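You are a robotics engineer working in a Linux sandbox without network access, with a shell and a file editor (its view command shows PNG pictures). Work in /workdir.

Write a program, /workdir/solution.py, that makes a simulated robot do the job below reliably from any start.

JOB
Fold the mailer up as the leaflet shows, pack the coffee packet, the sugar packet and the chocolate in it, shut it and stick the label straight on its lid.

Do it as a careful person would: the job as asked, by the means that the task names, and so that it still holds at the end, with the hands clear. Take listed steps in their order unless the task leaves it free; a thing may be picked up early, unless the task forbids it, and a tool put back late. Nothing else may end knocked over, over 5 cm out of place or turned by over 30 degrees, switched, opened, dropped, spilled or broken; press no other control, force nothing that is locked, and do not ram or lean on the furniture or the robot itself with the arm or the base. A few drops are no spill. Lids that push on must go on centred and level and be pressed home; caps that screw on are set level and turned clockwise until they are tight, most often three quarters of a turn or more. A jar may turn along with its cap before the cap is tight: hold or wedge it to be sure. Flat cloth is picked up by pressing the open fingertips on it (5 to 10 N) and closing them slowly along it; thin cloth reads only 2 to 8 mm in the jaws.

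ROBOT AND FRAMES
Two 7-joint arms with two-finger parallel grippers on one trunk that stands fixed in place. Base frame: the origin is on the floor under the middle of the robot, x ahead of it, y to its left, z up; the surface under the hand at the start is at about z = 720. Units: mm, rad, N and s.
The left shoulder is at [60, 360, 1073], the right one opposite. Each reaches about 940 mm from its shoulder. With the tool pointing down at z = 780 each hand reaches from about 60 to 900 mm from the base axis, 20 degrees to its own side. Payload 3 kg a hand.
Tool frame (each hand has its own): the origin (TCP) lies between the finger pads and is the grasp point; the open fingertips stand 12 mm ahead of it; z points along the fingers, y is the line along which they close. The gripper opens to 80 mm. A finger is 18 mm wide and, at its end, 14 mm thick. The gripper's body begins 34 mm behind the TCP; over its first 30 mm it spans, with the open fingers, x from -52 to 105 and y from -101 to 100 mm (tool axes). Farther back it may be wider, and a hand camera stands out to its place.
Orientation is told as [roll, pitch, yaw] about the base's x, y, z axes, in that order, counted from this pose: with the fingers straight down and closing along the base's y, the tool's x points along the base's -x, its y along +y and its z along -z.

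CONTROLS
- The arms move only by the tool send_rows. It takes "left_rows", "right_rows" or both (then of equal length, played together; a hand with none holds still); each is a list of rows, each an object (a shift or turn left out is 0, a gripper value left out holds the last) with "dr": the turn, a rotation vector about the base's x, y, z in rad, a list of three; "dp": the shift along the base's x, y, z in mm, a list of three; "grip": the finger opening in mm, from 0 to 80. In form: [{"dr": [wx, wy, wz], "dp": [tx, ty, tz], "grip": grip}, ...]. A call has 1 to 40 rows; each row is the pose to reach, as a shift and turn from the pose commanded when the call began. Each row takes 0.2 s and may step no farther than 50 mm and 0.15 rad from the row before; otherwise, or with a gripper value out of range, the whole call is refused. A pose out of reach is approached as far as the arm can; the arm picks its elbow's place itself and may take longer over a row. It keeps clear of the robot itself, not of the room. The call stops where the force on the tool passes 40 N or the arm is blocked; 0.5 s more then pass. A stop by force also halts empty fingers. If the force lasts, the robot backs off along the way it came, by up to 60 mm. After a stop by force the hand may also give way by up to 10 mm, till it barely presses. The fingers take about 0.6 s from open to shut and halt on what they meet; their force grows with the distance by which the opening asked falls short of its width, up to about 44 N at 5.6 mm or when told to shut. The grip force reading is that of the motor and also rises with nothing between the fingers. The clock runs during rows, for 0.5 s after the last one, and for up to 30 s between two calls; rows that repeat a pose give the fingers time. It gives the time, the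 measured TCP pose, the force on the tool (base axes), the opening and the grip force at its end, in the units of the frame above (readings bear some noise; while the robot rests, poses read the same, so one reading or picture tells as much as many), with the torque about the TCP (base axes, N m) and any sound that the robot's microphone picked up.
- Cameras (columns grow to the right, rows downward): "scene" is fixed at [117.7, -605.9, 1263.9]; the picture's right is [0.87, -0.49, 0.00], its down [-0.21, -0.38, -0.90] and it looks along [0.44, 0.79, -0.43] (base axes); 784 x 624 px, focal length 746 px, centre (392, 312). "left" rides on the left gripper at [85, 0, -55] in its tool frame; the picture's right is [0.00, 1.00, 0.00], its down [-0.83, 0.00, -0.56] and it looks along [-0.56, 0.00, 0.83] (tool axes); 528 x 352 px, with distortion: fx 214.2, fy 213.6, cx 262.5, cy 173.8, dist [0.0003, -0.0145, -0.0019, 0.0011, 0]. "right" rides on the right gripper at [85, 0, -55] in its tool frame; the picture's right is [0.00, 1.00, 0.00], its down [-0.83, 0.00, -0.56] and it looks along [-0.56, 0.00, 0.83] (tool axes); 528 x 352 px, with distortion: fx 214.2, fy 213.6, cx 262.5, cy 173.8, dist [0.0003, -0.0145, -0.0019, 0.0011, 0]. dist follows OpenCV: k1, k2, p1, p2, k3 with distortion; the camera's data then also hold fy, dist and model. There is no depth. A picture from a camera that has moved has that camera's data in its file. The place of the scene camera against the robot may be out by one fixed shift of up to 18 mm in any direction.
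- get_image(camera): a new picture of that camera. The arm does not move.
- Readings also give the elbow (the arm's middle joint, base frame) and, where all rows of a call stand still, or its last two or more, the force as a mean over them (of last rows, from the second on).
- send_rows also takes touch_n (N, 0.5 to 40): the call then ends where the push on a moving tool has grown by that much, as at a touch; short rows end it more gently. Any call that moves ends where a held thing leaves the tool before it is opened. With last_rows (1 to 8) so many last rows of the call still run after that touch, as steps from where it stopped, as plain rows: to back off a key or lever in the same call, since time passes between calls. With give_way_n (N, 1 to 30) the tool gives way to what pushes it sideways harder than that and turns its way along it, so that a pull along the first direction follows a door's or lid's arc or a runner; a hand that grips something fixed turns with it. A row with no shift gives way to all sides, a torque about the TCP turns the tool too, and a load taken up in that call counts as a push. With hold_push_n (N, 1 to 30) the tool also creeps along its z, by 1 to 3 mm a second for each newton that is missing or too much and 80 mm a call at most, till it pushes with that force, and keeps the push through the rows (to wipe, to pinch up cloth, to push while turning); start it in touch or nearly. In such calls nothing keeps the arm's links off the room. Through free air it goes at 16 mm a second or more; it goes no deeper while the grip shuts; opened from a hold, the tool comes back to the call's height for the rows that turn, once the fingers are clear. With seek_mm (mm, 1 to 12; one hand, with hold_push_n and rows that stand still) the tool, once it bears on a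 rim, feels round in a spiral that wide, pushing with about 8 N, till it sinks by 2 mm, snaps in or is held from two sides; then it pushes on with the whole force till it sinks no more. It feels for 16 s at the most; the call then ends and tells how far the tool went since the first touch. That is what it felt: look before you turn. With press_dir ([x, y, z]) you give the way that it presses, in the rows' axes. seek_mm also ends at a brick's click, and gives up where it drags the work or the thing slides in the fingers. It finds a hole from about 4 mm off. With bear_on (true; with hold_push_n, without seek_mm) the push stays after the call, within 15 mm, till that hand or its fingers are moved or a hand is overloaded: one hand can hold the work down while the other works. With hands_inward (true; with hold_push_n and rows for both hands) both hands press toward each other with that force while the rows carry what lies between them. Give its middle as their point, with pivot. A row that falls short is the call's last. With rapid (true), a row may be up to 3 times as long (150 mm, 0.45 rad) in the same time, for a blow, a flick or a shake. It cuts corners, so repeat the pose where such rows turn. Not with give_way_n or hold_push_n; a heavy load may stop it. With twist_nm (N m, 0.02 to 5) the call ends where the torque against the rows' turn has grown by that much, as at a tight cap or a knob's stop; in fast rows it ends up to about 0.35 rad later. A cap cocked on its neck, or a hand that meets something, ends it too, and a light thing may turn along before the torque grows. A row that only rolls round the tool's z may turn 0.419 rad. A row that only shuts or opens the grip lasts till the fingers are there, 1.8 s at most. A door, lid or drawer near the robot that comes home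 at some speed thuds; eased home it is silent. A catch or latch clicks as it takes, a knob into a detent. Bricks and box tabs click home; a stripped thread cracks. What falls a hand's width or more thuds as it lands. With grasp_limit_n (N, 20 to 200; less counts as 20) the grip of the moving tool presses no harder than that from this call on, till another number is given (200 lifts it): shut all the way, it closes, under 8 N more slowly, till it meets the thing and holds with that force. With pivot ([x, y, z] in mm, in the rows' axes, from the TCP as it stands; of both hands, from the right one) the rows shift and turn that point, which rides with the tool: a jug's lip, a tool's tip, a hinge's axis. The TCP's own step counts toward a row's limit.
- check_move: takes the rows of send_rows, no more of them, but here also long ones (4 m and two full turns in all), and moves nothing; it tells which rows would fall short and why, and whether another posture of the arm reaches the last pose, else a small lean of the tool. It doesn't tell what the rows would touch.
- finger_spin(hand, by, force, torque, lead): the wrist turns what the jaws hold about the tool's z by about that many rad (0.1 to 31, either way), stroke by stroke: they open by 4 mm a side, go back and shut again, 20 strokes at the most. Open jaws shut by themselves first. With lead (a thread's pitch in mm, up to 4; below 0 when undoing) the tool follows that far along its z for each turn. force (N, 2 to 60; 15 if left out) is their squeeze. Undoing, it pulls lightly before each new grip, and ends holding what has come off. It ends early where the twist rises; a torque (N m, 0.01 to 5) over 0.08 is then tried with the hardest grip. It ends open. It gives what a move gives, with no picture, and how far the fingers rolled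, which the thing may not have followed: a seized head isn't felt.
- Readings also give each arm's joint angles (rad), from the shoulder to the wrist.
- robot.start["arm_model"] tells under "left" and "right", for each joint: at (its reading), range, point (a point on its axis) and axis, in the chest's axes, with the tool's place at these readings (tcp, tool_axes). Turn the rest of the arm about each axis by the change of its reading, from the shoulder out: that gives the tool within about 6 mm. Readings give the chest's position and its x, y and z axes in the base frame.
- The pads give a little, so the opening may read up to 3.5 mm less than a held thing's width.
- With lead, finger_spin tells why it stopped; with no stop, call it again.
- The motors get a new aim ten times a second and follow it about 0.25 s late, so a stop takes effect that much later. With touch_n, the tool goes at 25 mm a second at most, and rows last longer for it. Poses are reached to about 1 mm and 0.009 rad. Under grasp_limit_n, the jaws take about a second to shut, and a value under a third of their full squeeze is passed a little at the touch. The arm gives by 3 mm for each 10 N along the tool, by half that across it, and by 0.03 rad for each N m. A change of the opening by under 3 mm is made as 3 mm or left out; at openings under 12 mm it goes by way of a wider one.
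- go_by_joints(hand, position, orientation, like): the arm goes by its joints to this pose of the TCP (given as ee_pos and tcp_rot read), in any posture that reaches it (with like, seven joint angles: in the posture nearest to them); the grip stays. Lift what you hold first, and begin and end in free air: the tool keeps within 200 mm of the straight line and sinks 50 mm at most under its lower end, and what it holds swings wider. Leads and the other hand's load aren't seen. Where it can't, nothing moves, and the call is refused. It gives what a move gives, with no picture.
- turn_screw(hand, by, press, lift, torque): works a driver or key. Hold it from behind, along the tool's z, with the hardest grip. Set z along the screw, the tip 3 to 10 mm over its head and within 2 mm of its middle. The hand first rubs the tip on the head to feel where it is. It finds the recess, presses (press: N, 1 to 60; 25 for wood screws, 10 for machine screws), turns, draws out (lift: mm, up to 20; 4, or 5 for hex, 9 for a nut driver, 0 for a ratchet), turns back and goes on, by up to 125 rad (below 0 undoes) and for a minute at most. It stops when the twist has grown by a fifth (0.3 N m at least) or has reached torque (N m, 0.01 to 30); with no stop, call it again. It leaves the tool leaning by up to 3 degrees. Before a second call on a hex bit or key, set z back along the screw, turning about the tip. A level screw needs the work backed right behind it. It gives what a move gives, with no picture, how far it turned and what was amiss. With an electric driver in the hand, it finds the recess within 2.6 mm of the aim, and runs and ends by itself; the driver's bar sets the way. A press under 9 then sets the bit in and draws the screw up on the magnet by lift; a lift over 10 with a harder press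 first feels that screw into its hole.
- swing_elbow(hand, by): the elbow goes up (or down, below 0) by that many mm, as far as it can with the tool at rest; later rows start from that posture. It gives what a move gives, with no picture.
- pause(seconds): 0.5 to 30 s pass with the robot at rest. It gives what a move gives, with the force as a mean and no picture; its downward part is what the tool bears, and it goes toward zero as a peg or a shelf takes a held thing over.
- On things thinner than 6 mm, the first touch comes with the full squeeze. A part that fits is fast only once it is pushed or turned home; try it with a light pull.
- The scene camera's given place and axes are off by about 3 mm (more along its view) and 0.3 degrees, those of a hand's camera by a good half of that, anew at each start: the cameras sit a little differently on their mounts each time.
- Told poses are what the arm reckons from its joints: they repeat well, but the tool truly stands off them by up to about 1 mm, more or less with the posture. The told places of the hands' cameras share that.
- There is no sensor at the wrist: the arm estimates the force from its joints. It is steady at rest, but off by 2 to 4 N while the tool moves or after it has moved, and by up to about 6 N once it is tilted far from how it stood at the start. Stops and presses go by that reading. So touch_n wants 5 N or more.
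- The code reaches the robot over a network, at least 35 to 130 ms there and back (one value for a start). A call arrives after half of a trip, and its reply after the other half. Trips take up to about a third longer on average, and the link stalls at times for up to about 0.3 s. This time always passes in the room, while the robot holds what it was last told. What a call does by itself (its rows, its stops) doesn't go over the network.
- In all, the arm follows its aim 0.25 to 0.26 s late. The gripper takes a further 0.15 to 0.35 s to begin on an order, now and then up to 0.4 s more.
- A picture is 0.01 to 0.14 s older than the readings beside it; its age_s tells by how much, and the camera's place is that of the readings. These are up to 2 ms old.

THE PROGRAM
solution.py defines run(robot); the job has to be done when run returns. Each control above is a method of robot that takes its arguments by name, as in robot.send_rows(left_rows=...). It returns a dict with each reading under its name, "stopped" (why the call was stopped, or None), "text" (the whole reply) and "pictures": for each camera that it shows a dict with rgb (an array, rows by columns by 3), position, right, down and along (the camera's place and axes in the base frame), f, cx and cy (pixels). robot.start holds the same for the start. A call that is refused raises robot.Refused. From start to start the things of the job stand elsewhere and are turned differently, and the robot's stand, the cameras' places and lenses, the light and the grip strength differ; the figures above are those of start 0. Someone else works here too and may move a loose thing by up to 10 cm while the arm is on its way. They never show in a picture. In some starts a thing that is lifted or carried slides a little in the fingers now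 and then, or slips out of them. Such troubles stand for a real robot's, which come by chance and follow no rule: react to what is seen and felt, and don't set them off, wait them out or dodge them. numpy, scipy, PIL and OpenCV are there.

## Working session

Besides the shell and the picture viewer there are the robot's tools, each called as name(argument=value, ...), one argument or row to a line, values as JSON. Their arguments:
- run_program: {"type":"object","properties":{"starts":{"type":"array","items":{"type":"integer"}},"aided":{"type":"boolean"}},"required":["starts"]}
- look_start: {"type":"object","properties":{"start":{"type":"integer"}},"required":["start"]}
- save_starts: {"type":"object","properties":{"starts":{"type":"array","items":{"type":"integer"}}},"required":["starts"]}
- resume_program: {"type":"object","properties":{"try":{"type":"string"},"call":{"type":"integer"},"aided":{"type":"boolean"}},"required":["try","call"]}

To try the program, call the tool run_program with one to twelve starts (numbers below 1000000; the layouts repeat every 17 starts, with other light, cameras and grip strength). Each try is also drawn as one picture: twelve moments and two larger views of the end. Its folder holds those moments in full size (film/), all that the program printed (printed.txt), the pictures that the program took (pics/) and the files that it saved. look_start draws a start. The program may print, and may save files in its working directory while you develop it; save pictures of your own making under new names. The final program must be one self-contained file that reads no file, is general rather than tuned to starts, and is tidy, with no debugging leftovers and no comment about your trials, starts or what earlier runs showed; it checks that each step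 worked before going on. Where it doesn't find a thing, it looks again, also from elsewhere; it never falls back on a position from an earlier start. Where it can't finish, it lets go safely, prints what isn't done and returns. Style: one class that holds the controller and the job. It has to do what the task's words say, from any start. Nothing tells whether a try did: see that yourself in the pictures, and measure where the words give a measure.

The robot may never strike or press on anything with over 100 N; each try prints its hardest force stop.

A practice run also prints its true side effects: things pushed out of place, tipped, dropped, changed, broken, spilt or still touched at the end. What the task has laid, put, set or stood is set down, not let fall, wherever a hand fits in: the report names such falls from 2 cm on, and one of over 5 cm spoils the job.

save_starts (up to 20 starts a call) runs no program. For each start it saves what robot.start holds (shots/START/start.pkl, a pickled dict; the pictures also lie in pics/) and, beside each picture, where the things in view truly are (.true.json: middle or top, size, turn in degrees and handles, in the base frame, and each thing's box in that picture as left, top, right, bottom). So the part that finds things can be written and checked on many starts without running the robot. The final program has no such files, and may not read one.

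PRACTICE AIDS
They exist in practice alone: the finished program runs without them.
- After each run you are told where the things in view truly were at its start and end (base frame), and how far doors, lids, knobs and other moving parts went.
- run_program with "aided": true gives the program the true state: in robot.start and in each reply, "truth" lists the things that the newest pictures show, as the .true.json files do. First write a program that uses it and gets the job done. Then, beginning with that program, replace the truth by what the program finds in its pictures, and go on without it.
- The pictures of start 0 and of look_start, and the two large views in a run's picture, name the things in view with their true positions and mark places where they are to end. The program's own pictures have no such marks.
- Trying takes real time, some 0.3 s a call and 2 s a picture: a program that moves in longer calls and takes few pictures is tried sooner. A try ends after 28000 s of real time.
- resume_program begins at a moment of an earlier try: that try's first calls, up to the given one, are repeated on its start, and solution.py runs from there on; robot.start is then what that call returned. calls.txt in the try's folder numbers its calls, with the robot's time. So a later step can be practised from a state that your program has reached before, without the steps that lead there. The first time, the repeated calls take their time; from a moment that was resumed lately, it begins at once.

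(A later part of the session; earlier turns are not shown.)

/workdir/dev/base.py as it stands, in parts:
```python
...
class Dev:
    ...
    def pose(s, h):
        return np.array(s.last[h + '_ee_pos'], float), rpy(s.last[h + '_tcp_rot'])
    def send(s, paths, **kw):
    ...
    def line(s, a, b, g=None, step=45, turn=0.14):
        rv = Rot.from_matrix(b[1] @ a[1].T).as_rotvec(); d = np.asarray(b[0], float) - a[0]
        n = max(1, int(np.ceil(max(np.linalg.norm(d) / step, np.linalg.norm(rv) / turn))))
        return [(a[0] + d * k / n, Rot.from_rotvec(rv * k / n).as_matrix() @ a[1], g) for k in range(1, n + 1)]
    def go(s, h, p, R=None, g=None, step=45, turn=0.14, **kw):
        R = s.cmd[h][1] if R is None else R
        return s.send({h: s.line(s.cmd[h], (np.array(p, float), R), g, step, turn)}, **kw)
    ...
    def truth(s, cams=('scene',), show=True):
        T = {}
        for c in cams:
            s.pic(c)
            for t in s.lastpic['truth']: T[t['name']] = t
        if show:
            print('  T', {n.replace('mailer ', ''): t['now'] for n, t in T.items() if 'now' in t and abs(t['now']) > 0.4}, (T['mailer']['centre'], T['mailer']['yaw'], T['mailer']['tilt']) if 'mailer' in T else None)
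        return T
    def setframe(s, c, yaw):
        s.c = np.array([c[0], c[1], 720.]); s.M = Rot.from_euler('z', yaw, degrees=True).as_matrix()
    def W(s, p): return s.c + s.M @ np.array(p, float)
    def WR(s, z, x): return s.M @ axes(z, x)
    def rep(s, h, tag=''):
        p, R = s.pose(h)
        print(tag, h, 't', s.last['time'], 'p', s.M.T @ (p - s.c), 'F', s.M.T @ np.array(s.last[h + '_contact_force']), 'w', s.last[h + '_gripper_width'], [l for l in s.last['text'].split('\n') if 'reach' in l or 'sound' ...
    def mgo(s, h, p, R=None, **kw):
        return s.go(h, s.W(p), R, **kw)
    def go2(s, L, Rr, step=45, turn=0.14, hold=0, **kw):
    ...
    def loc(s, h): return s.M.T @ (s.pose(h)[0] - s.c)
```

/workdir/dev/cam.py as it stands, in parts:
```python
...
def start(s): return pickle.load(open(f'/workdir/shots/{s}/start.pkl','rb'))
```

run_program(
  starts=[7],
  aided=true,
)

```text
start 7: the program ran to its end; ended at 32 s after 23 calls; force stops 0; side effects: none; picture: runs/012_start7/film.png
truly, at the start (base frame, mm): mailer middle [485.0, -36.0, 721.0], turned -91.0 degrees; coffee packet middle [521.0, 327.0, 738.0], turned -94.0 degrees; mailer inside top [489.0, -36.0, 723.0], turned -91.0 degrees; sugar packet middle [608.0, 315.0, 737.0], turned -99.0 degrees; chocolate middle [695.0, 304.0, 736.0], turned -95.0 degrees; label middle [667.0, -465.0, 795.0], turned -89.0 degrees; order board middle [615.0, 315.0, 735.0], turned -97.0 degrees; mailer right outer wall middle [482.0, -181.0, 721.0], turned to 0.0 degrees (shut 90.0, open 0.0); mailer left inner wall middle [490.0, 188.0, 721.0], turned to 0.0 degrees (shut 90.0, open 0.0); mailer right wall top middle [481.0, -221.0, 721.0], turned to 0.0 degrees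 (shut 90.0, open 0.0); mailer right back ear middle [587.0, -175.0, 721.0], turned to 0.0 degrees (shut 90.0, open 0.0); mailer left wall top middle [490.0, 149.0, 721.0], turned to 0.0 degrees (shut 90.0, open 0.0); mailer right inner wall middle [480.0, -260.0, 721.0], turned to 0.0 degrees (shut 90.0, open 0.0); mailer right front ear middle [378.0, -170.0, 721.0], turned to -0.0 degrees (shut 90.0, open 0.0); mailer back wall middle [591.0, -38.0, 721.0], turned to -0.0 degrees (shut 90.0, open 0.0); mailer left outer wall middle [489.0, 109.0, 721.0], turned to 0.0 degrees (shut 90.0, open 0.0)
truly, at the end (base frame, mm): mailer middle [485.0, -37.0, 722.0], turned -91.0 degrees; coffee packet middle [545.0, 309.0, 738.0], turned -95.0 degrees; mailer inside top [489.0, -37.0, 723.0], turned -91.0 degrees; sugar packet middle [608.0, 315.0, 737.0], turned -99.0 degrees; chocolate middle [695.0, 304.0, 736.0], turned -95.0 degrees; label middle [667.0, -465.0, 795.0], turned -89.0 degrees; mailer right inner wall middle [481.0, -261.0, 723.0], turned to 0.6 degrees (shut 90.0, open 0.0); mailer left inner wall middle [490.0, 187.0, 723.0], turned to 0.7 degrees (shut 90.0, open 0.0); mailer right wall top middle [482.0, -222.0, 722.0], turned to 0.8 degrees (shut 90.0, open 0.0); mailer left wall top middle [489.0, 148.0, 722.0], turned to 0.9 degrees (shut 90.0, open 0.0); mailer right outer wall middle [482.0, -182.0, 722.0], turned to 0.1 degrees (shut 90.0, open 0.0); mailer left outer wall middle [488.0, 108.0, 722.0], turned to 0.3 degrees (shut 90.0, open 0.0); order board middle [615.0, 315.0, 735.0], turned -97.0 degrees; mailer right back ear middle [587.0, -175.0, 722.0], turned to 0.0 degrees (shut 90.0, open 0.0); mailer right front ear middle [378.0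, -171.0, 722.0], turned to 0.0 degrees (shut 90.0, open 0.0); mailer left front ear middle [384.0, 101.0, 722.0], turned to 0.0 degrees (shut 90.0, open 0.0)
truly, parts that move: mailer right outer wall turns from 90 (shut) to 0 (open) degrees: 0 at the start, 0 to 1.9 on the way, 0.1 at the end; mailer left inner wall turns from 90 (shut) to 0 (open) degrees: 0 at the start, 0 to 0.7 on the way, 0.7 at the end; mailer right wall top turns from 90 (shut) to 0 (open) degrees: 0 at the start, 0 to 0.8 on the way, 0.8 at the end; mailer right back ear turns from 90 (shut) to 0 (open) degrees: 0 at the start, 0 to 0 on the way, 0 at the end; mailer left wall top turns from 90 (shut) to 0 (open) degrees: 0 at the start, 0 to 0.9 on the way, 0.9 at the end; mailer right inner wall turns from 90 (shut) to 0 (open) degrees: 0 at the start, 0 to 0.6 on the way, 0.6 at the end; mailer right front ear turns from 90 (shut) to 0 (open) degrees: -0 at the start, -0 to -0 on the way, 0 at the end; mailer back wall turns from 90 (shut) to 0 (open) degrees: -0 at the start, -0 to -0 on the way, -0 at the end
2, 0) left t 11.2 p [-269.4    0.3   12.6] F [ 0.7  1.2 -0.9] w 0.0 []
(-2, 0) right t 11.2 p [269.4  -0.4  12.5] F [ 0.4 -1.  -0.6] w 0.0 []
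(0, 0) left t 12.8 p [-268.     0.    12.8] F [-0.9  0.7 -0.7] w 0.0 []
(0, 0) right t 12.8 p [267.7  -0.4  12.2] F [ 2.2 -1.6  0.1] w 0.0 []
(1, 0) left t 14.1 p [-267.6    0.1   12.7] F [-3.5  0.8 -0.8] w 0.0 []
(1, 0) right t 14.1 p [268.   -0.   12.2] F [ 4.  -1.9 -0.1] w 0.0 []
(2, 0) left t 15.3 p [-267.6    0.1   12.7] F [-6.2  0.5 -0.4] w 0.0 []
(2, 0) right t 15.3 p [268.   -0.   12.2] F [ 7.  -1.7  0.2] w 0.0 []
(2.045, 3) left t 17.0 p [-267.9    0.2   15.2] F [-5.5  1.5 -1. ] w 0.0 []
(2.045, 3) right t 17.0 p [267.6  -0.4  15. ] F [ 7.6 -1.6 -0.4] w 0.0 []
  T {'right outer wall': 0.9, 'left outer wall': 0.9} ([485.0, -36.0, 722.0], -91.0, 0)
(2.18, 6) left t 18.8 p [-267.8    0.1   18.6] F [-5.7  1.1 -0.1] w 0.0 []
(2.18, 6) right t 18.8 p [267.5  -0.5  17.9] F [ 7.  -1.  -1.3] w 0.0 []
  T {'left inner wall': 0.5, 'left wall top': 0.6, 'right outer wall': 1.9, 'left outer wall': 1.7} ([485.0, -36.0, 722.0], -91.0, 0)
(2.5, 10) left t 20.9 p [-265.2    0.3   22.4] F [-0.3  0.2  0.5] w 0.0 []
(2.5, 10) right t 20.9 p [266.    0.   22.6] F [-1.3 -1.  -0.6] w 0.0 []
  T {'right inner wall': 0.6, 'left inner wall': 0.7, 'right wall top': 0.8, 'left wall top': 0.9} ([485.0, -37.0, 722.0], -91.0, 0)
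(3.125, 15) left t 23.1 p [-265.1    0.2   27.7] F [ 0.1 -0.1  1.2] w 0.0 []
(3.125, 15) right t 23.1 p [264.8  -0.2  27.6] F [ 1.  -0.7 -1.3] w 0.0 []
  T {'right inner wall': 0.6, 'left inner wall': 0.7, 'right wall top': 0.8, 'left wall top': 0.9} ([485.0, -37.0, 722.0], -91.0, 0)
(5.125, 25) left t 26.3 p [-262.4   -0.5   38. ] F [0.4 0.5 0.5] w 0.0 []
(5.125, 25) right t 26.3 p [262.9  -0.3  37.8] F [ 0.3 -0.9 -1.1] w 0.0 []
  T {'right inner wall': 0.6, 'left inner wall': 0.7, 'right wall top': 0.8, 'left wall top': 0.9} ([485.0, -37.0, 722.0], -91.0, 0)
(10.0, 40) left t 30.6 p [-258.1   -0.    52.3] F [-1.2  0.3 -1.5] w 0.0 []
(10.0, 40) right t 30.6 p [257.8   0.1  52.5] F [ 1.1 -0.4 -0.4] w 0.0 []
  T {'right inner wall': 0.6, 'left inner wall': 0.7, 'right wall top': 0.8, 'left wall top': 0.9} ([485.0, -37.0, 722.0], -91.0, 0)
(-20, 40) left t 31.4 p [-287.8    0.3   53.4] F [ 1.5  0.3 -0.7] w 0.0 []
(-20, 40) right t 31.4 p [287.9  -0.1  52.7] F [-0.   0.4 -0.3] w 0.0 []
  T {'right inner wall': 0.6, 'left inner wall': 0.7, 'right wall top': 0.8, 'left wall top': 0.9} ([485.0, -37.0, 722.0], -91.0, 0)
```

```bash
cd /workdir; cat > dev/e1.py <<'E'
def run(robot):
    d = Dev(robot)
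    T={t['name']:t for t in robot.start['truth']}
    d.setframe(T['mailer']['centre'],T['mailer']['yaw'])
    RL=d.WR([0,0,-1],[-1,0,0]);RR=d.WR([0,0,-1],[1,0,0])
    d.go2(([-275,0,150],RL,0),([275,0,150],RR,0))
    d.go2(([-275,0,22],),([275,0,22],))
    z={}
    for h,sg in (('left',-1),('right',1)):
        d.mgo(h,[sg*275,0,8],step=1,touch_n=5);  z[h]=d.loc(h)[2]+0.1
    x=259+8.8
    def path(pts):
        d.send({'left':[(d.W([-x+dx,0,z['left']+dz]),RL,None) for dx,dz in pts],'right':[(d.W([x-dx,0,z['right']+dz]),RR,None) for dx,dz in pts]}); d.rep('left',np.array(pts[-1]));d.rep('right')
    def arc(a,ex): 
        a=np.radians(a); return (ex+75*(1-np.cos(a)),75*np.sin(a))
    path([(-2,0)]*3)
    path([(0,0),(2,0),(3,0),(3,0)]+[arc(a,3) for a in (4,10,18,26,34,42,50,58)])
    d.truth(('scene',))
    path([(-10,64)]*3); d.truth(('scene','left'))
    for a1 in (90,):
        path([(-5,50),(-5,30),(-5,10),(-5,3)]+[(x-184-8.8-50*np.cos(a),50*np.sin(a)) for a in np.radians(np.linspace(20,a1,12))])
        d.truth(('scene',))
        path([(x-184-8.8-30,50),(x-184-8.8-60,50)]*1); d.truth(('scene','left'))
E
cat dev/base.py dev/e1.py > solution.py
```

```text
(no output)
```

run_program(
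  starts=[7],
  aided=true,
)

```text
start 7: the program crashed; ended at 17 s after 13 calls; force stops 1, the hardest at 46 N; side effects: none; picture: runs/013_start7/film.png
truly, at the start (base frame, mm): mailer middle [485.0, -36.0, 721.0], turned -91.0 degrees; coffee packet middle [521.0, 327.0, 738.0], turned -94.0 degrees; mailer inside top [489.0, -36.0, 723.0], turned -91.0 degrees; sugar packet middle [608.0, 315.0, 737.0], turned -99.0 degrees; chocolate middle [695.0, 304.0, 736.0], turned -95.0 degrees; label middle [667.0, -465.0, 795.0], turned -89.0 degrees; order board middle [615.0, 315.0, 735.0], turned -97.0 degrees; mailer right outer wall middle [482.0, -181.0, 721.0], turned to 0.0 degrees (shut 90.0, open 0.0); mailer left inner wall middle [490.0, 188.0, 721.0], turned to 0.0 degrees (shut 90.0, open 0.0); mailer right wall top middle [481.0, -221.0, 721.0], turned to 0.0 degrees (shut 90.0, open 0.0); mailer right back ear middle [587.0, -175.0, 721.0], turned to 0.0 degrees (shut 90.0, open 0.0); mailer left wall top middle [490.0, 149.0, 721.0], turned to 0.0 degrees (shut 90.0, open 0.0); mailer right inner wall middle [480.0, -260.0, 721.0], turned to 0.0 degrees (shut 90.0, open 0.0); mailer right front ear middle [378.0, -170.0, 721.0], turned to -0.0 degrees (shut 90.0, open 0.0); mailer back wall middle [591.0, -38.0, 721.0], turned to -0.0 degrees (shut 90.0, open 0.0); mailer left outer wall middle [489.0, 109.0, 721.0], turned to 0.0 degrees (shut 90.0, open 0.0)
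truly, at the end (base frame, mm): mailer middle [486.0, -34.0, 722.0], turned -91.0 degrees; coffee packet middle [521.0, 327.0, 738.0], turned -94.0 degrees; mailer inside top [490.0, -34.0, 723.0], turned -91.0 degrees; sugar packet middle [608.0, 315.0, 737.0], turned -99.0 degrees; chocolate middle [695.0, 304.0, 736.0], turned -95.0 degrees; label middle [667.0, -465.0, 795.0], turned -89.0 degrees; mailer left inner wall middle [491.0, 191.0, 723.0], turned to 0.7 degrees (shut 90.0, open 0.0); mailer right inner wall middle [480.0, -258.0, 723.0], turned to 0.7 degrees (shut 90.0, open 0.0); mailer left wall top middle [490.0, 151.0, 722.0], turned to 1.1 degrees (shut 90.0, open 0.0); mailer right wall top middle [481.0, -218.0, 722.0], turned to 0.8 degrees (shut 90.0, open 0.0); mailer left outer wall middle [489.0, 111.0, 722.0], turned to -0.0 degrees (shut 90.0, open 0.0); mailer right outer wall middle [482.0, -178.0, 722.0], turned to 0.2 degrees (shut 90.0, open 0.0); order board middle [615.0, 315.0, 735.0], turned -97.0 degrees; mailer left front ear middle [385.0, 105.0, 722.0], turned to 0.0 degrees (shut 90.0, open 0.0); mailer left back ear middle [593.0, 100.0, 722.0], turned to 0.0 degrees (shut 90.0, open 0.0); mailer right back ear middle [587.0, -172.0, 722.0], turned to 0.0 degrees (shut 90.0, open 0.0)
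truly, parts that move: mailer right outer wall turns from 90 (shut) to 0 (open) degrees: 0 at the start, 0 to 0.2 on the way, 0.2 at the end; mailer left inner wall turns from 90 (shut) to 0 (open) degrees: 0 at the start, 0 to 1.2 on the way, 0.7 at the end; mailer right wall top turns from 90 (shut) to 0 (open) degrees: 0 at the start, 0 to 1.1 on the way, 0.8 at the end; mailer right back ear turns from 90 (shut) to 0 (open) degrees: 0 at the start, 0 to 0 on the way, 0 at the end; mailer left wall top turns from 90 (shut) to 0 (open) degrees: 0 at the start, 0 to 1.1 on the way, 1.1 at the end; mailer right inner wall turns from 90 (shut) to 0 (open) degrees: 0 at the start, 0 to 1.1 on the way, 0.7 at the end; mailer right front ear turns from 90 (shut) to 0 (open) degrees: -0 at the start, -0 to -0 on the way, 0 at the end; mailer back wall turns from 90 (shut) to 0 (open) degrees: -0 at the start, -0 to -0 on the way, -0 at the end
now lies on the row's line, as far along as the tool got
STOP stopped in row 13 (right hand): the force on the tool changed by as much as was asked; the commanded pose now lies on the row's line, as far along as the tool got
[-2  0] left t 11.2 p [-269.4    0.3   12.6] F [ 0.7  1.2 -0.9] w 0.0 []
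 right t 11.2 p [269.4  -0.4  12.5] F [ 0.4 -1.  -0.6] w 0.0 []
[38.3 63.6] left t 14.2 p [-229.2   -0.4   76.6] F [0.2 0.1 1.3] w 0.0 []
 right t 14.2 p [229.9  -0.5  76.7] F [-0.3  0.1 -0.5] w 0.0 []
  T {'left inner wall': 1.2, 'right inner wall': 1.1, 'right wall top': 1.1, 'left wall top': 1.1} ([485.0, -36.0, 722.0], -91.0, 0)
[-10  64] left t 15.4 p [-277.7   -0.6   76.5] F [ 1.6  1.9 -0.7] w 0.0 []
 right t 15.4 p [277.8  -0.4  76.6] F [-0.6 -0.3  0.1] w 0.0 []
  T {'right inner wall': 1.1, 'left inner wall': 1.2, 'right wall top': 1.1, 'left wall top': 1.1} ([485.0, -36.0, 722.0], -91.0, 0)
STOP stopped in row 6 (left hand): the force on the tool passed its limit at 46 N (the readings are from after the stop); the commanded pose is now the measured one
[75. 50.] left t 17.2 p [-267.    -0.4   20.8] F [-0.   0.7  0.6] w 7.9 []
 right t 17.2 p [265.7   0.3  22.1] F [-1.6 -0.  -0.5] w 0.0 []
  T {'left inner wall': 0.7, 'right inner wall': 0.7, 'left wall top': 1.1, 'right wall top': 0.8} ([486.0, -34.0, 722.0], -91.0, 0)
Traceback (most recent call last):
  File "solution.py", line 108, in run
    path([(x-184-8.8-30,50),(x-184-8.8-60,50)]*1); d.truth(('scene','left'))
    ~~~~^^^^^^^^^^^^^^^^^^^^^^^^^^^^^^^^^^^^^^^^^
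  File "solution.py", line 98, in path
    d.send({'left':[(d.W([-x+dx,0,z['left']+dz]),RL,None) for dx,dz in pts],'right':[(d.W([x-dx,0,z['right']+dz]),RR,None) for dx,dz in pts]}); d.rep('left',np.array(pts[-1]));d.rep('right')
    ~~~~~~^^^^^^^^^^^^^^^^^^^^^^^^^^^^^^^^^^^^^^^^^^^^^^^^^^^^^^^^^^^^^^^^^^^^^^^^^^^^^^^^^^^^^^^^^^^^^^^^^^^^^^^^^^^^^^^^^^^^^^^^^^^^^^^^^^^^
  File "solution.py", line 33, in send
    s.last = s.r.send_rows(**a, **kw)
             ~~~~~~~~~~~~~^^^^^^^^^^^
Refused: row 1 steps farther than a row can; nothing moved
```

```bash
cd /workdir; cat > dev/e1.py <<'E'
def run(robot):
    d = Dev(robot)
    T={t['name']:t for t in robot.start['truth']}
    d.setframe(T['mailer']['centre'],T['mailer']['yaw'])
    b=np.radians(3)
    RL=d.WR([np.sin(b),0,-np.cos(b)],[0,-1,0]);RR=d.WR([-np.sin(b),0,-np.cos(b)],[0,-1,0])
    x=259-40+12*np.sin(b)
    d.go2(([-x-8,0,150],RL,80),([x+8,0,150],RR,80))
    d.go2(([-x-8,0,24],),([x+8,0,24],))
    z={}
    for h,sg in (('left',-1),('right',1)):
        d.mgo(h,[sg*(x+8),0,8],step=1,touch_n=5);  z[h]=d.loc(h)[2]+0.1
    print(z)
    def path(pts):
        d.send({'left':[(d.W([-x+dx,0,z['left']+dz]),RL,None) for dx,dz in pts],'right':[(d.W([x-dx,0,z['right']+dz]),RR,None) for dx,dz in pts]})
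        print(np.array(pts[-1]),d.loc('left'),d.loc('right'),d.M.T@d.last['left_contact_force'],d.M.T@d.last['right_contact_force'],d.last['left_gripper_width'])
    def arc(a,ex): 
        a=np.radians(a); return (ex+75*(1-np.cos(a)),75*np.sin(a))
    path([(-2,0)]*3)
    path([(0,0),(1,0),(2,0),(2,0)])
    for a in (2,4,6,8,10,13,16,20,25,30,40,50):
        path([arc(a,2)]); d.truth(('scene',))
    path([(-10,64)]*3); d.truth(('scene','left'))
E
cat dev/base.py dev/e1.py > solution.py
```

```text
(no output)
```

run_program(
  starts=[7],
  aided=true,
)

```text
start 7: the program ran to its end; ended at 23 s after 33 calls; force stops 0; side effects: none; picture: runs/014_start7/film.png
truly, at the start (base frame, mm): mailer middle [485.0, -36.0, 721.0], turned -91.0 degrees; coffee packet middle [521.0, 327.0, 738.0], turned -94.0 degrees; mailer inside top [489.0, -36.0, 723.0], turned -91.0 degrees; sugar packet middle [608.0, 315.0, 737.0], turned -99.0 degrees; chocolate middle [695.0, 304.0, 736.0], turned -95.0 degrees; label middle [667.0, -465.0, 795.0], turned -89.0 degrees; order board middle [615.0, 315.0, 735.0], turned -97.0 degrees; mailer right outer wall middle [482.0, -181.0, 721.0], turned to 0.0 degrees (shut 90.0, open 0.0); mailer left inner wall middle [490.0, 188.0, 721.0], turned to 0.0 degrees (shut 90.0, open 0.0); mailer right wall top middle [481.0, -221.0, 721.0], turned to 0.0 degrees (shut 90.0, open 0.0); mailer right back ear middle [587.0, -175.0, 721.0], turned to 0.0 degrees (shut 90.0, open 0.0); mailer left wall top middle [490.0, 149.0, 721.0], turned to 0.0 degrees (shut 90.0, open 0.0); mailer right inner wall middle [480.0, -260.0, 721.0], turned to 0.0 degrees (shut 90.0, open 0.0); mailer right front ear middle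 [378.0, -170.0, 721.0], turned to -0.0 degrees (shut 90.0, open 0.0); mailer back wall middle [591.0, -38.0, 721.0], turned to -0.0 degrees (shut 90.0, open 0.0); mailer left outer wall middle [489.0, 109.0, 721.0], turned to 0.0 degrees (shut 90.0, open 0.0)
truly, at the end (base frame, mm): mailer middle [485.0, -41.0, 722.0], turned -91.0 degrees; coffee packet middle [521.0, 327.0, 738.0], turned -94.0 degrees; mailer inside top [489.0, -41.0, 723.0], turned -91.0 degrees; sugar packet middle [608.0, 315.0, 737.0], turned -99.0 degrees; chocolate middle [695.0, 304.0, 736.0], turned -95.0 degrees; label middle [667.0, -465.0, 795.0], turned -89.0 degrees; mailer right inner wall middle [482.0, -265.0, 722.0], turned to -0.3 degrees (shut 90.0, open 0.0); mailer left inner wall middle [488.0, 184.0, 722.0], turned to -0.5 degrees (shut 90.0, open 0.0); mailer right wall top middle [483.0, -225.0, 722.0], turned to -0.5 degrees (shut 90.0, open 0.0); mailer left wall top middle [488.0, 144.0, 722.0], turned to -0.6 degrees (shut 90.0, open 0.0); mailer right outer wall middle [483.0, -186.0, 722.0], turned to 0.4 degrees (shut 90.0, open 0.0); mailer left outer wall middle [487.0, 104.0, 722.0], turned to 0.5 degrees (shut 90.0, open 0.0); mailer right front ear middle [379.0, -176.0, 722.0], turned to 0.0 degrees (shut 90.0, open 0.0); mailer right back ear middle [588.0, -178.0, 722.0], turned to 0.0 degrees (shut 90.0, open 0.0); mailer left back ear middle [591.0, 94.0, 722.0], turned to 0.0 degrees (shut 90.0, open 0.0); mailer left front ear middle [383.0, 97.0, 722.0], turned to 0.0 degrees (shut 90.0, open 0.0)
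truly, parts that move: mailer right outer wall turns from 90 (shut) to 0 (open) degrees: 0 at the start, 0 to 2.4 on the way, 0.4 at the end; mailer left inner wall turns from 90 (shut) to 0 (open) degrees: 0 at the start, -0.5 to 13.6 on the way, -0.5 at the end; mailer right wall top turns from 90 (shut) to 0 (open) degrees: 0 at the start, -0.5 to 14.3 on the way, -0.5 at the end; mailer right back ear turns from 90 (shut) to 0 (open) degrees: 0 at the start, 0 to 0 on the way, 0 at the end; mailer left wall top turns from 90 (shut) to 0 (open) degrees: 0 at the start, -0.6 to 13.8 on the way, -0.6 at the end; mailer right inner wall turns from 90 (shut) to 0 (open) degrees: 0 at the start, -0.3 to 14.2 on the way, -0.3 at the end; mailer right front ear turns from 90 (shut) to 0 (open) degrees: -0 at the start, -0 to -0 on the way, 0 at the end; mailer back wall turns from 90 (shut) to 0 (open) degrees: -0 at the start, -0 to -0 on the way, -0 at the end
.6, 'right inner wall': 1.6, 'left wall top': 1.8, 'right wall top': 1.8, 'left outer wall': 2.2, 'right outer wall': 2.1} ([485.0, -36.0, 722.0], -91.0, 0)
[ 3.1 13. ] [-218.4   -0.9   27.8] [218.9  -0.4  28. ] [-4.9  1.9 -0.4] [ 3.6 -0.2  0.7] 79.9
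  T {'left inner wall': 2.4, 'right inner wall': 2.4, 'left wall top': 2.6, 'right wall top': 2.6, 'left outer wall': 2.4, 'right outer wall': 2.3} ([485.0, -36.0, 722.0], -91.0, 0)
[ 3.9 16.9] [-218.    -0.3   31.9] [218.2  -0.7  31.8] [-5.5  1.2  0.4] [ 5.3 -1.1  1.2] 79.9
  T {'left inner wall': 3.9, 'right inner wall': 3.9, 'left wall top': 4.1, 'right wall top': 4.1, 'left outer wall': 2.5, 'right outer wall': 2.4} ([485.0, -36.0, 722.0], -91.0, 0)
[ 4.9 20.7] [-216.9   -0.2   35.9] [217.8  -0.4  35.8] [-6.3  1.3  0.1] [ 7.1 -0.3  2.1] 79.9
  T {'left inner wall': 5.3, 'right inner wall': 5.5, 'left wall top': 5.5, 'right wall top': 5.6, 'left outer wall': 2.7, 'right outer wall': 2.4} ([485.0, -36.0, 721.0], -91.0, 0)
[ 6.5 25.7] [-215.9   -0.3   40.4] [215.5  -0.9  40.8] [-7.   2.1 -0.4] [7.1 0.4 1.3] 79.9
  T {'left inner wall': 7.3, 'right inner wall': 8.7, 'left wall top': 7.4, 'right wall top': 8.8, 'left outer wall': 2.6, 'right outer wall': 1.2} ([485.0, -36.0, 721.0], -91.0, 0)
[ 9.  31.7] [-213.4    0.1   47.1] [213.4  -0.5  46.6] [-6.6 -0.3  0.7] [ 7.1 -0.9  2. ] 79.9
  T {'left inner wall': 10.3, 'right inner wall': 11.2, 'left wall top': 10.4, 'right wall top': 11.3, 'right outer wall': 1.1, 'left outer wall': 2.4} ([485.0, -36.0, 721.0], -91.0, 0)
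[12.  37.5] [-210.2   -0.3   52.9] [210.5   0.1  53.2] [-6.6  1.   1.5] [ 6.1 -2.4  0.3] 79.9
  T {'left inner wall': 13.6, 'right inner wall': 14.2, 'left wall top': 13.8, 'right wall top': 14.3, 'left outer wall': 1.4, 'right outer wall': 0.8} ([485.0, -36.0, 721.0], -91.0, 0)
[19.5 48.2] [-200.    -0.1   62.9] [199.8  -0.3  63.8] [-0.9  0.2 -0.4] [ 0.4 -0.1 -0.4] 79.9
  T {'right wall top': -0.5, 'left wall top': -0.6, 'left inner wall': -0.5, 'left outer wall': 0.5} ([485.0, -41.0, 722.0], -91.0, 0)
[28.8 57.5] [-191.     0.1   73.2] [191.4  -0.5  72.9] [-0.7  0.9 -1.1] [-0.9 -1.4 -1.4] 79.9
  T {'right wall top': -0.5, 'left wall top': -0.6, 'left inner wall': -0.5, 'left outer wall': 0.5} ([485.0, -41.0, 722.0], -91.0, 0)
[-10  64] [-229.7   -0.1   79.2] [230.   -0.5  79.7] [1.1 1.2 0.1] [ 0.1 -0.7 -0.8] 79.9
  T {'left inner wall': -0.5, 'right wall top': -0.5, 'left wall top': -0.6, 'left outer wall': 0.5} ([485.0, -41.0, 722.0], -91.0, 0)
```

```bash
cd /workdir; cat > dev/e1.py <<'E'
def run(robot):
    d = Dev(robot)
    T={t['name']:t for t in robot.start['truth']}
    d.setframe(T['mailer']['centre'],T['mailer']['yaw'])
    RL=d.WR([0.0,-0.35,-1],[0,1,0])
    X=30
    def pad(y,z,b,g=80):
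        b=np.radians(b); R=d.WR([0,np.sin(b),-np.cos(b)],[1,0,0])
        n=d.M@np.array([0,np.cos(b),np.sin(b)])
        return d.W([X,y,z])-12*R[:,2]+n*g/2,R,g
    d.go('right',*pad(-150,150,3))
    d.mgo('left',[-200,50,200],d.WR([0,0,-1],[-1,0,0]),g=80)
    d.mgo('left',[X,62,60],RL)
    d.mgo('left',[X,62,25])
    d.mgo('left',[X,62,10],step=2,touch_n=6); d.rep('left')
    d.send({'left':[(*d.cmd['left'],None)]*5},hold_push_n=28,bear_on=True,press_dir=[0,0,-1]); d.rep('left')
    d.go('right',*pad(-146,10,3)); d.go('right',*pad(-146,1.5,3),step=3); d.rep('right')
    def arc(a,ex,b):
        a=np.radians(a); return pad(-69-72.5*np.cos(a)+ex,1.2+72.5*np.sin(a),b)
    d.send({'right':[arc(0,0,3),arc(0,2,3),arc(0,3,3),arc(4,3.3,3),arc(8,3.6,3),arc(13,4,8),arc(18,4.3,15),arc(22,4.5,22),arc(26,4.5,29),arc(30,4.5,36)]}); d.rep('right')
    d.truth(('right',))
    def under(a,r,b):
        a=np.radians(a); return pad(-69-r*np.cos(a)-1.5*np.sin(a),1.5+r*np.sin(a)-1.5*np.cos(a),b)
    d.send({'right':[under(33,69,38),under(36,66,38),under(40,62,35)]}); d.rep('right'); d.truth(('right',))
    d.go('right',*under(45,62,30)); d.rep('right'); d.truth(('right',))
    d.go('right',*under(60,62,20)); d.rep('right'); d.truth(('right',))
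    d.go('right',*under(45,62,30)); d.rep('right'); d.truth(('right',))
    d.go('right',*under(30,62,30)); d.rep('right'); d.truth(('right',))
    d.go('right',*under(20,62,30)); d.rep('right'); d.truth(('right',))
    d.go('right',*under(60,62,20)); d.rep('right')
    d.go('right',*under(75,62,15));  d.rep('right'); d.truth(('right',))
    d.go('right',*under(40,62,30)); d.rep('right'); d.truth(('right',))
    def closed(a,r,b):
        b=np.radians(b);a=np.radians(a); R=d.WR([0,np.sin(b),-np.cos(b)],[1,0,0]); n=d.M@np.array([0,np.cos(b),np.sin(b)])
        return d.W([X,-69-r*np.cos(a)-1.5*np.sin(a),1.5+r*np.sin(a)-1.5*np.cos(a)])-12*R[:,2]-n*14,R,0
    d.go('right',*pad(-150,110,20)); d.go('right',*pad(-180,110,20,0));d.go('right',*closed(25,66,20))
    for a1,back in ((90,40),(110,60),(130,70)):
        d.send({'right':[closed(a,66,max(20,a1-80)) for a in np.linspace(45,a1,8)]+[closed(a1,66,max(20,a1-80))]*3}); d.rep('right',a1)
        d.truth(('right',))
        d.send({'right':[closed(a,66,max(20,a1-80)) for a in np.linspace(a1,back,8)]+[closed(back,66,max(20,a1-80))]*3}); d.rep('right',back)
        d.truth(('right',))
    robot.pause(seconds=20); d.truth(('right',))
E
cat dev/base.py dev/e1.py > solution.py
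```

```text
(no output)
```

run_program(
  starts=[7],
  aided=true,
)

```text
start 7: the program ran to its end; ended at 70 s after 44 calls; force stops 0; side effects: parcel is still touched; picture: runs/015_start7/film.png
truly, at the start (base frame, mm): mailer middle [485.0, -36.0, 721.0], turned -91.0 degrees; coffee packet middle [521.0, 327.0, 738.0], turned -94.0 degrees; mailer inside top [489.0, -36.0, 723.0], turned -91.0 degrees; sugar packet middle [608.0, 315.0, 737.0], turned -99.0 degrees; chocolate middle [695.0, 304.0, 736.0], turned -95.0 degrees; label middle [667.0, -465.0, 795.0], turned -89.0 degrees; order board middle [615.0, 315.0, 735.0], turned -97.0 degrees; mailer right outer wall middle [482.0, -181.0, 721.0], turned to 0.0 degrees (shut 90.0, open 0.0); mailer left inner wall middle [490.0, 188.0, 721.0], turned to 0.0 degrees (shut 90.0, open 0.0); mailer right wall top middle [481.0, -221.0, 721.0], turned to 0.0 degrees (shut 90.0, open 0.0); mailer right back ear middle [587.0, -175.0, 721.0], turned to 0.0 degrees (shut 90.0, open 0.0); mailer left wall top middle [490.0, 149.0, 721.0], turned to 0.0 degrees (shut 90.0, open 0.0); mailer right inner wall middle [480.0, -260.0, 721.0], turned to 0.0 degrees (shut 90.0, open 0.0); mailer right front ear middle [378.0, -170.0, 721.0], turned to -0.0 degrees (shut 90.0, open 0.0); mailer back wall middle [591.0, -38.0, 721.0], turned to -0.0 degrees (shut 90.0, open 0.0); mailer left outer wall middle [489.0, 109.0, 721.0], turned to 0.0 degrees (shut 90.0, open 0.0)
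truly, at the end (base frame, mm): mailer middle [488.0, -37.0, 722.0], turned -91.0 degrees; coffee packet middle [521.0, 327.0, 738.0], turned -94.0 degrees; mailer inside top [492.0, -37.0, 723.0], turned -91.0 degrees; sugar packet middle [608.0, 315.0, 737.0], turned -99.0 degrees; chocolate middle [695.0, 304.0, 736.0], turned -95.0 degrees; label middle [667.0, -465.0, 795.0], turned -89.0 degrees; mailer back wall middle [594.0, -39.0, 722.0], turned to 0.1 degrees (shut 90.0, open 0.0); mailer front wall middle [383.0, -35.0, 722.0], turned to -0.1 degrees (shut 90.0, open 0.0); mailer right back ear middle [590.0, -176.0, 722.0], turned to 0.1 degrees (shut 90.0, open 0.0); mailer right front ear middle [381.0, -171.0, 722.0], turned to 0.3 degrees (shut 90.0, open 0.0); mailer right outer wall middle [486.0, -182.0, 722.0], turned to 0.2 degrees (shut 90.0, open 0.0); mailer lid middle [698.0, -41.0, 722.0], turned to -0.0 degrees (shut 90.0, open 0.0); mailer right wall top middle [485.0, -222.0, 722.0], turned to -0.0 degrees (shut 90.0, open 0.0); mailer left back ear middle [595.0, 97.0, 722.0], turned to 0.0 degrees (shut 90.0, open 0.0); mailer left front ear middle [387.0, 101.0, 722.0], turned to 0.3 degrees (shut 90.0, open 0.0); mailer right lid wing middle [696.0, -166.0, 722.0], turned to 0.0 degrees (shut 90.0, open 0.0)
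truly, parts that move: mailer right outer wall turns from 90 (shut) to 0 (open) degrees: 0 at the start, 0 to 0.2 on the way, 0.2 at the end; mailer left inner wall turns from 90 (shut) to 0 (open) degrees: 0 at the start, 0 to 0 on the way, 0 at the end; mailer right wall top turns from 90 (shut) to 0 (open) degrees: 0 at the start, 0 to 0 on the way, -0 at the end; mailer right back ear turns from 90 (shut) to 0 (open) degrees: 0 at the start, 0 to 0.1 on the way, 0.1 at the end; mailer left wall top turns from 90 (shut) to 0 (open) degrees: 0 at the start, 0 to 0 on the way, 0 at the end; mailer right inner wall turns from 90 (shut) to 0 (open) degrees: 0 at the start, 0 to 0 on the way, 0 at the end; mailer right front ear turns from 90 (shut) to 0 (open) degrees: -0 at the start, -0 to 0.3 on the way, 0.3 at the end; mailer back wall turns from 90 (shut) to 0 (open) degrees: -0 at the start, -0 to 0.1 on the way, 0.1 at the end
STOP stopped in row 6 (left hand): the force on the tool changed by as much as was asked; the commanded pose now lies on the row's line, as far along as the tool got
 left t 13.6 p [30.6 62.3 17.9] F [-1.4  3.   1.3] w 79.9 []
 left t 15.2 p [30.9 62.6 17.4] F [-6.6 -3.5 27.6] w 79.9 []
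 right t 17.7 p [  29.9 -107.1   15.8] F [ 0.4 -0.3  1.7] w 79.9 []
 right t 20.3 p [  30.6 -102.5   70.9] F [-0.5 -1.7 -0.1] w 79.9 []
  T {} ([489.0, -37.0, 722.0], -91.0, 0)
 right t 21.5 p [ 30.  -91.8  72.9] F [ 2.   0.3 -1.1] w 79.9 []
  T {} ([489.0, -37.0, 722.0], -91.0, 0)
 right t 22.4 p [ 30.3 -85.6  74.6] F [ 2.   0.1 -0.3] w 79.9 []
  T {} ([489.0, -37.0, 722.0], -91.0, 0)
 right t 23.4 p [ 30.  -69.1  79.6] F [ 0.5  0.4 -1.2] w 79.9 []
  T {} ([489.0, -37.0, 722.0], -91.0, 0)
 right t 24.7 p [ 30.8 -85.8  75.1] F [-1.6  0.3  1.9] w 79.9 []
  T {} ([489.0, -37.0, 722.0], -91.0, 0)
 right t 25.5 p [ 30.1 -95.4  61.4] F [ 3.  -0.5  0.8] w 79.9 []
  T {} ([489.0, -37.0, 722.0], -91.0, 0)
 right t 26.3 p [ 30.4 -99.8  51.4] F [ 0.1 -1.4 -0.1] w 79.9 []
  T {} ([489.0, -37.0, 722.0], -91.0, 0)
 right t 27.4 p [ 30.5 -67.9  80.4] F [ 0.8 -0.7 -1.2] w 79.9 []
 right t 28.2 p [ 30.3 -65.9  80.6] F [-0.7 -0.2 -0.2] w 79.9 ['right hand out of reach, approached as far as the arm can: row 1 (row 1: the arm would meet the other arm; short by 15.0 mm and 0.07 rad)']
  T {} ([489.0, -37.0, 722.0], -91.0, 0)
 right t 29.2 p [ 29.9 -88.9  70.3] F [ 1.1 -0.6  1.6] w 79.9 []
  T {} ([489.0, -37.0, 722.0], -91.0, 0)
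90 right t 35.1 p [ 29.5 -87.9  73.9] F [-0.4 -1.1 -0.4] w 0.0 []
  T {} ([489.0, -37.0, 722.0], -91.0, 0)
40 right t 37.9 p [  30.  -137.7   49.1] F [-0.1 -0.5  0.5] w 0.0 []
  T {} ([489.0, -37.0, 722.0], -91.0, 0)
110 right t 40.9 p [ 30.  -66.   66.7] F [1.5 0.2 0.3] w 0.0 []
  T {} ([489.0, -37.0, 722.0], -91.0, 0)
60 right t 43.7 p [  29.9 -121.2   61.1] F [-0.   0.9  0.6] w 0.0 []
  T {} ([489.0, -37.0, 722.0], -91.0, 0)
130 right t 47.0 p [ 30.  -46.6  50.7] F [ 0.8 -3.2  6. ] w 0.0 []
  T {} ([489.0, -37.0, 722.0], -91.0, 0)
70 right t 49.8 p [  29.8 -111.    59.8] F [ 1.6 -0.7  0.8] w 0.0 []
  T {} ([489.0, -37.0, 722.0], -91.0, 0)
  T {} ([488.0, -37.0, 722.0], -91.0, 0)
```

```bash
cd /workdir; python3 - <<'E'
s=open('dev/e1.py').read()
a=s.index("    d.mgo('left',[X,62,60],RL)"); b=s.index("    def under(")
s=s[:a]+"""    d.mgo('left',[0,30,25],d.WR([0,0,-1],[-1,0,0])); d.mgo('left',[0,30,10],step=2,touch_n=6); d.rep('left')
    p,R=d.cmd['left']
    d.send({'left':d.line((p,R),(p+d.M@[0,-25,0],R),step=5)},hold_push_n=6,press_dir=[0,0,-1]); d.rep('left')
    d.cmd['left']=d.pose('left'); d.mgo('left',[0,0,40])
    T=d.truth(('left',)); d.setframe(T['mailer']['centre'],T['mailer']['yaw'])
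    d.mgo('left',[X,62,60],RL)
    d.mgo('left',[X,62,25])
    d.mgo('left',[X,62,10],step=2,touch_n=6); d.rep('left')
    d.send({'left':[(*d.cmd['left'],None)]*5},hold_push_n=20,bear_on=True,press_dir=[0,0,-1]); d.rep('left')
    d.go('right',*pad(-160,20,20)); d.go('right',*pad(-160,-8,20),step=5); d.rep('right'); d.go('right',*pad(-136,-3,20),step=5); d.rep('right')
"""+s[b:]
s=s.replace("d.go('right',*pad(-150,150,3))","d.go('right',*pad(-250,150,3))").replace("d.send({'right':[under(33,69,38),under(36,66,38),under(40,62,35)]})","d.send({'right':[under(a,66,20+a/2) for a in (0,5,10,15,20,25,30)]})")
open('dev/e1.py','w').write(s)
E
cat dev/base.py dev/e1.py > solution.py
```

```text
(no output)
```

run_program(
  starts=[7],
  aided=true,
)

```text
start 7: the program ran to its end; ended at 76 s after 48 calls; force stops 1, the hardest at 40 N; side effects: parcel is still touched; picture: runs/016_start7/film.png
truly, at the start (base frame, mm): mailer middle [485.0, -36.0, 721.0], turned -91.0 degrees; coffee packet middle [521.0, 327.0, 738.0], turned -94.0 degrees; mailer inside top [489.0, -36.0, 723.0], turned -91.0 degrees; sugar packet middle [608.0, 315.0, 737.0], turned -99.0 degrees; chocolate middle [695.0, 304.0, 736.0], turned -95.0 degrees; label middle [667.0, -465.0, 795.0], turned -89.0 degrees; order board middle [615.0, 315.0, 735.0], turned -97.0 degrees; mailer right outer wall middle [482.0, -181.0, 721.0], turned to 0.0 degrees (shut 90.0, open 0.0); mailer left inner wall middle [490.0, 188.0, 721.0], turned to 0.0 degrees (shut 90.0, open 0.0); mailer right wall top middle [481.0, -221.0, 721.0], turned to 0.0 degrees (shut 90.0, open 0.0); mailer right back ear middle [587.0, -175.0, 721.0], turned to 0.0 degrees (shut 90.0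, open 0.0); mailer left wall top middle [490.0, 149.0, 721.0], turned to 0.0 degrees (shut 90.0, open 0.0); mailer right inner wall middle [480.0, -260.0, 721.0], turned to 0.0 degrees (shut 90.0, open 0.0); mailer right front ear middle [378.0, -170.0, 721.0], turned to -0.0 degrees (shut 90.0, open 0.0); mailer back wall middle [591.0, -38.0, 721.0], turned to -0.0 degrees (shut 90.0, open 0.0); mailer left outer wall middle [489.0, 109.0, 721.0], turned to 0.0 degrees (shut 90.0, open 0.0)
truly, at the end (base frame, mm): mailer middle [496.0, -35.0, 722.0], turned -91.0 degrees; coffee packet middle [521.0, 327.0, 738.0], turned -94.0 degrees; mailer inside top [500.0, -35.0, 723.0], turned -91.0 degrees; sugar packet middle [608.0, 315.0, 737.0], turned -99.0 degrees; chocolate middle [695.0, 304.0, 736.0], turned -95.0 degrees; label middle [667.0, -465.0, 795.0], turned -89.0 degrees; mailer front wall middle [392.0, -33.0, 729.0], turned to 11.6 degrees (shut 90.0, open 0.0); mailer back wall middle [602.0, -36.0, 722.0], turned to 0.9 degrees (shut 90.0, open 0.0); mailer right front ear middle [391.0, -170.0, 728.0], turned to -0.2 degrees (shut 90.0, open 0.0); mailer right back ear middle [599.0, -172.0, 722.0], turned to 0.0 degrees (shut 90.0, open 0.0); mailer right outer wall middle [494.0, -180.0, 722.0], turned to 0.0 degrees (shut 90.0, open 0.0); mailer right wall top middle [494.0, -220.0, 722.0], turned to -0.0 degrees (shut 90.0, open 0.0); mailer lid middle [706.0, -37.0, 723.0], turned to -0.9 degrees (shut 90.0, open 0.0); mailer left front ear middle [395.0, 103.0, 728.0], turned to -0.2 degrees (shut 90.0, open 0.0); mailer left back ear middle [602.0, 100.0, 722.0], turned to 0.0 degrees (shut 90.0, open 0.0); mailer left outer wall middle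 [498.0, 110.0, 722.0], turned to 0.0 degrees (shut 90.0, open 0.0)
truly, parts that move: mailer right outer wall turns from 90 (shut) to 0 (open) degrees: 0 at the start, 0 to 3 on the way, 0 at the end; mailer left inner wall turns from 90 (shut) to 0 (open) degrees: 0 at the start, 0 to 0 on the way, 0 at the end; mailer right wall top turns from 90 (shut) to 0 (open) degrees: 0 at the start, 0 to 0 on the way, -0 at the end; mailer right back ear turns from 90 (shut) to 0 (open) degrees: 0 at the start, 0 to 0 on the way, 0 at the end; mailer left wall top turns from 90 (shut) to 0 (open) degrees: 0 at the start, 0 to 0 on the way, 0 at the end; mailer right inner wall turns from 90 (shut) to 0 (open) degrees: 0 at the start, 0 to 0 on the way, 0 at the end; mailer right front ear turns from 90 (shut) to 0 (open) degrees: -0 at the start, -0.2 to -0 on the way, -0.2 at the end; mailer back wall turns from 90 (shut) to 0 (open) degrees: -0 at the start, -0 to 17.7 on the way, 0.9 at the end
 -1.6] w 79.9 ['right hand out of reach, approached as far as the arm can: row 2 (row 2: the arm would meet the other arm; short by 4.0 mm and 0.035 rad)']
  T {'front wall': 8.1, 'back wall': 17.7, 'right outer wall': 3.0} ([482.0, -37.0, 742.0], -91.0, 18)
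 right t 29.5 p [ 29.9 -88.9  73.9] F [ 2.6  0.2 -0.8] w 79.9 []
  T {'front wall': 6.1, 'back wall': 13.9, 'right outer wall': 2.8} ([480.0, -37.0, 738.0], -91.0, 14)
 right t 30.3 p [ 30.1 -99.3  60.6] F [ 0.6 -0.8  0.4] w 79.9 []
  T {'front wall': 5.1, 'back wall': 9.1, 'right outer wall': 2.0} ([479.0, -37.0, 732.0], -91.0, 9)
 right t 31.1 p [  30.3 -102.9   50.2] F [ 1.3 -0.4 -0.5] w 79.9 []
  T {'front wall': 3.9, 'back wall': 5.8, 'right outer wall': 1.4} ([479.0, -37.0, 728.0], -91.0, 6)
 right t 32.1 p [ 29.9 -75.3  78.8] F [-1.1 -7.4  2.7] w 79.9 []
 right t 32.9 p [ 30.1 -74.8  79.1] F [ 0.8 -7.2  2.1] w 79.9 ['right hand out of reach, approached as far as the arm can: row 1 (row 1: the arm would meet the other arm; short by 17.0 mm and 0.087 rad)']
  T {'front wall': 39.4, 'back wall': 5.1, 'right outer wall': 1.2} ([483.0, -36.0, 728.0], -91.0, 5)
 right t 33.9 p [ 29.9 -86.6  70.1] F [ 1.4 -1.9  0.8] w 79.9 []
  T {'front wall': 27.0, 'back wall': 5.2, 'right outer wall': 1.1} ([482.0, -36.0, 728.0], -91.0, 5)
STOP stopped in row 2 (left hand): the force on the tool passed its limit at 40 N (the readings are from after the stop); the commanded pose is now the measured one
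90 right t 40.3 p [ 30.3 -87.6  72.6] F [ 0.7 -1.2 -0.2] w 0.0 []
  T {'back wall': 1.1, 'front wall': 15.6, 'lid': -0.7} ([481.0, -35.0, 722.0], -91.0, 0)
40 right t 43.1 p [  30.5 -137.4   47.8] F [0.6 1.  0.1] w 0.0 []
  T {'back wall': 1.1, 'front wall': 15.6, 'lid': -0.7} ([481.0, -35.0, 722.0], -91.0, 0)
110 right t 46.2 p [ 30.5 -65.7  66. ] F [ 1.1 -0.3  0.5] w 0.0 []
  T {'back wall': 1.1, 'front wall': 15.6, 'lid': -0.7} ([481.0, -35.0, 722.0], -91.0, 0)
60 right t 49.0 p [  30.1 -120.5   59.7] F [ 1.8 -0.3  0.9] w 0.0 []
  T {'back wall': 1.1, 'front wall': 15.6, 'lid': -0.7} ([481.0, -35.0, 722.0], -91.0, 0)
130 right t 52.2 p [ 30.5 -45.8  48.7] F [ 1.6 -3.4  4.8] w 0.0 []
  T {'front wall': 11.3, 'back wall': 0.9, 'lid': -0.9} ([496.0, -35.0, 721.0], -91.0, 0)
70 right t 55.0 p [  30.9 -110.7   58.7] F [ 0.  -1.   0.4] w 0.0 []
  T {'front wall': 11.6, 'back wall': 0.9, 'lid': -0.9} ([496.0, -35.0, 722.0], -91.0, 0)
  T {'front wall': 11.6, 'back wall': 0.9, 'lid': -0.9} ([496.0, -35.0, 722.0], -91.0, 0)
```

```bash
cd /workdir; head -16 runs/016_start7/printed.txt | cut -c1-200
```

```text
STOP stopped in row 8 (left hand): the force on the tool changed by as much as was asked; the commanded pose now lies on the row's line, as far along as the tool got
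 left t 10.4 p [-0.1 30.5 15.5] F [0.9 1.9 0.1] w 79.9 []
 left t 11.9 p [ 0.7  5.9 15.4] F [-0.2  2.7  7.2] w 79.9 []
  T {} ([473.0, -37.0, 722.0], -91.0, 0)
STOP stopped in row 5 (left hand): the force on the tool changed by as much as was asked; the commanded pose now lies on the row's line, as far along as the tool got
 left t 18.2 p [30.  61.2 17.7] F [-0.6  0.7  0.6] w 79.9 []
 left t 19.8 p [30.4 61.5 17.4] F [-3.5 -4.6 19.1] w 79.9 []
 right t 23.0 p [  30.2 -127.    17. ] F [ 1.5 -0.1 -0.1] w 79.9 []
 right t 24.6 p [  30.  -104.9   21.6] F [ 0.  -5.9  0.7] w 79.9 []
 right t 26.5 p [  30.4 -103.    65.7] F [ 1.4 -5.6  0.2] w 79.9 []
  T {'front wall': 5.6, 'back wall': 9.4, 'right outer wall': 1.7} ([477.0, -37.0, 733.0], -91.0, 9)
 right t 27.4 p [ 30.9 -85.7  74.4] F [ 1.4 -1.3 -2.3] w 79.9 []
  T {'front wall': 8.4, 'back wall': 13.9, 'right outer wall': 2.4} ([481.0, -37.0, 738.0], -91.0, 14)
 right t 28.5 p [ 30.6 -72.   77.6] F [ 1.1 -2.6 -1.6] w 79.9 ['right hand out of reach, approached as far as the arm can: row 2 (row 2: the arm would meet the other arm; short by 4.0 mm and 0.035 rad
  T {'front wall': 8.1, 'back wall': 17.7, 'right outer wall': 3.0} ([482.0, -37.0, 742.0], -91.0, 18)
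 right t 29.5 p [ 29.9 -88.9  73.9] F [ 2.6  0.2 -0.8] w 79.9 []
```

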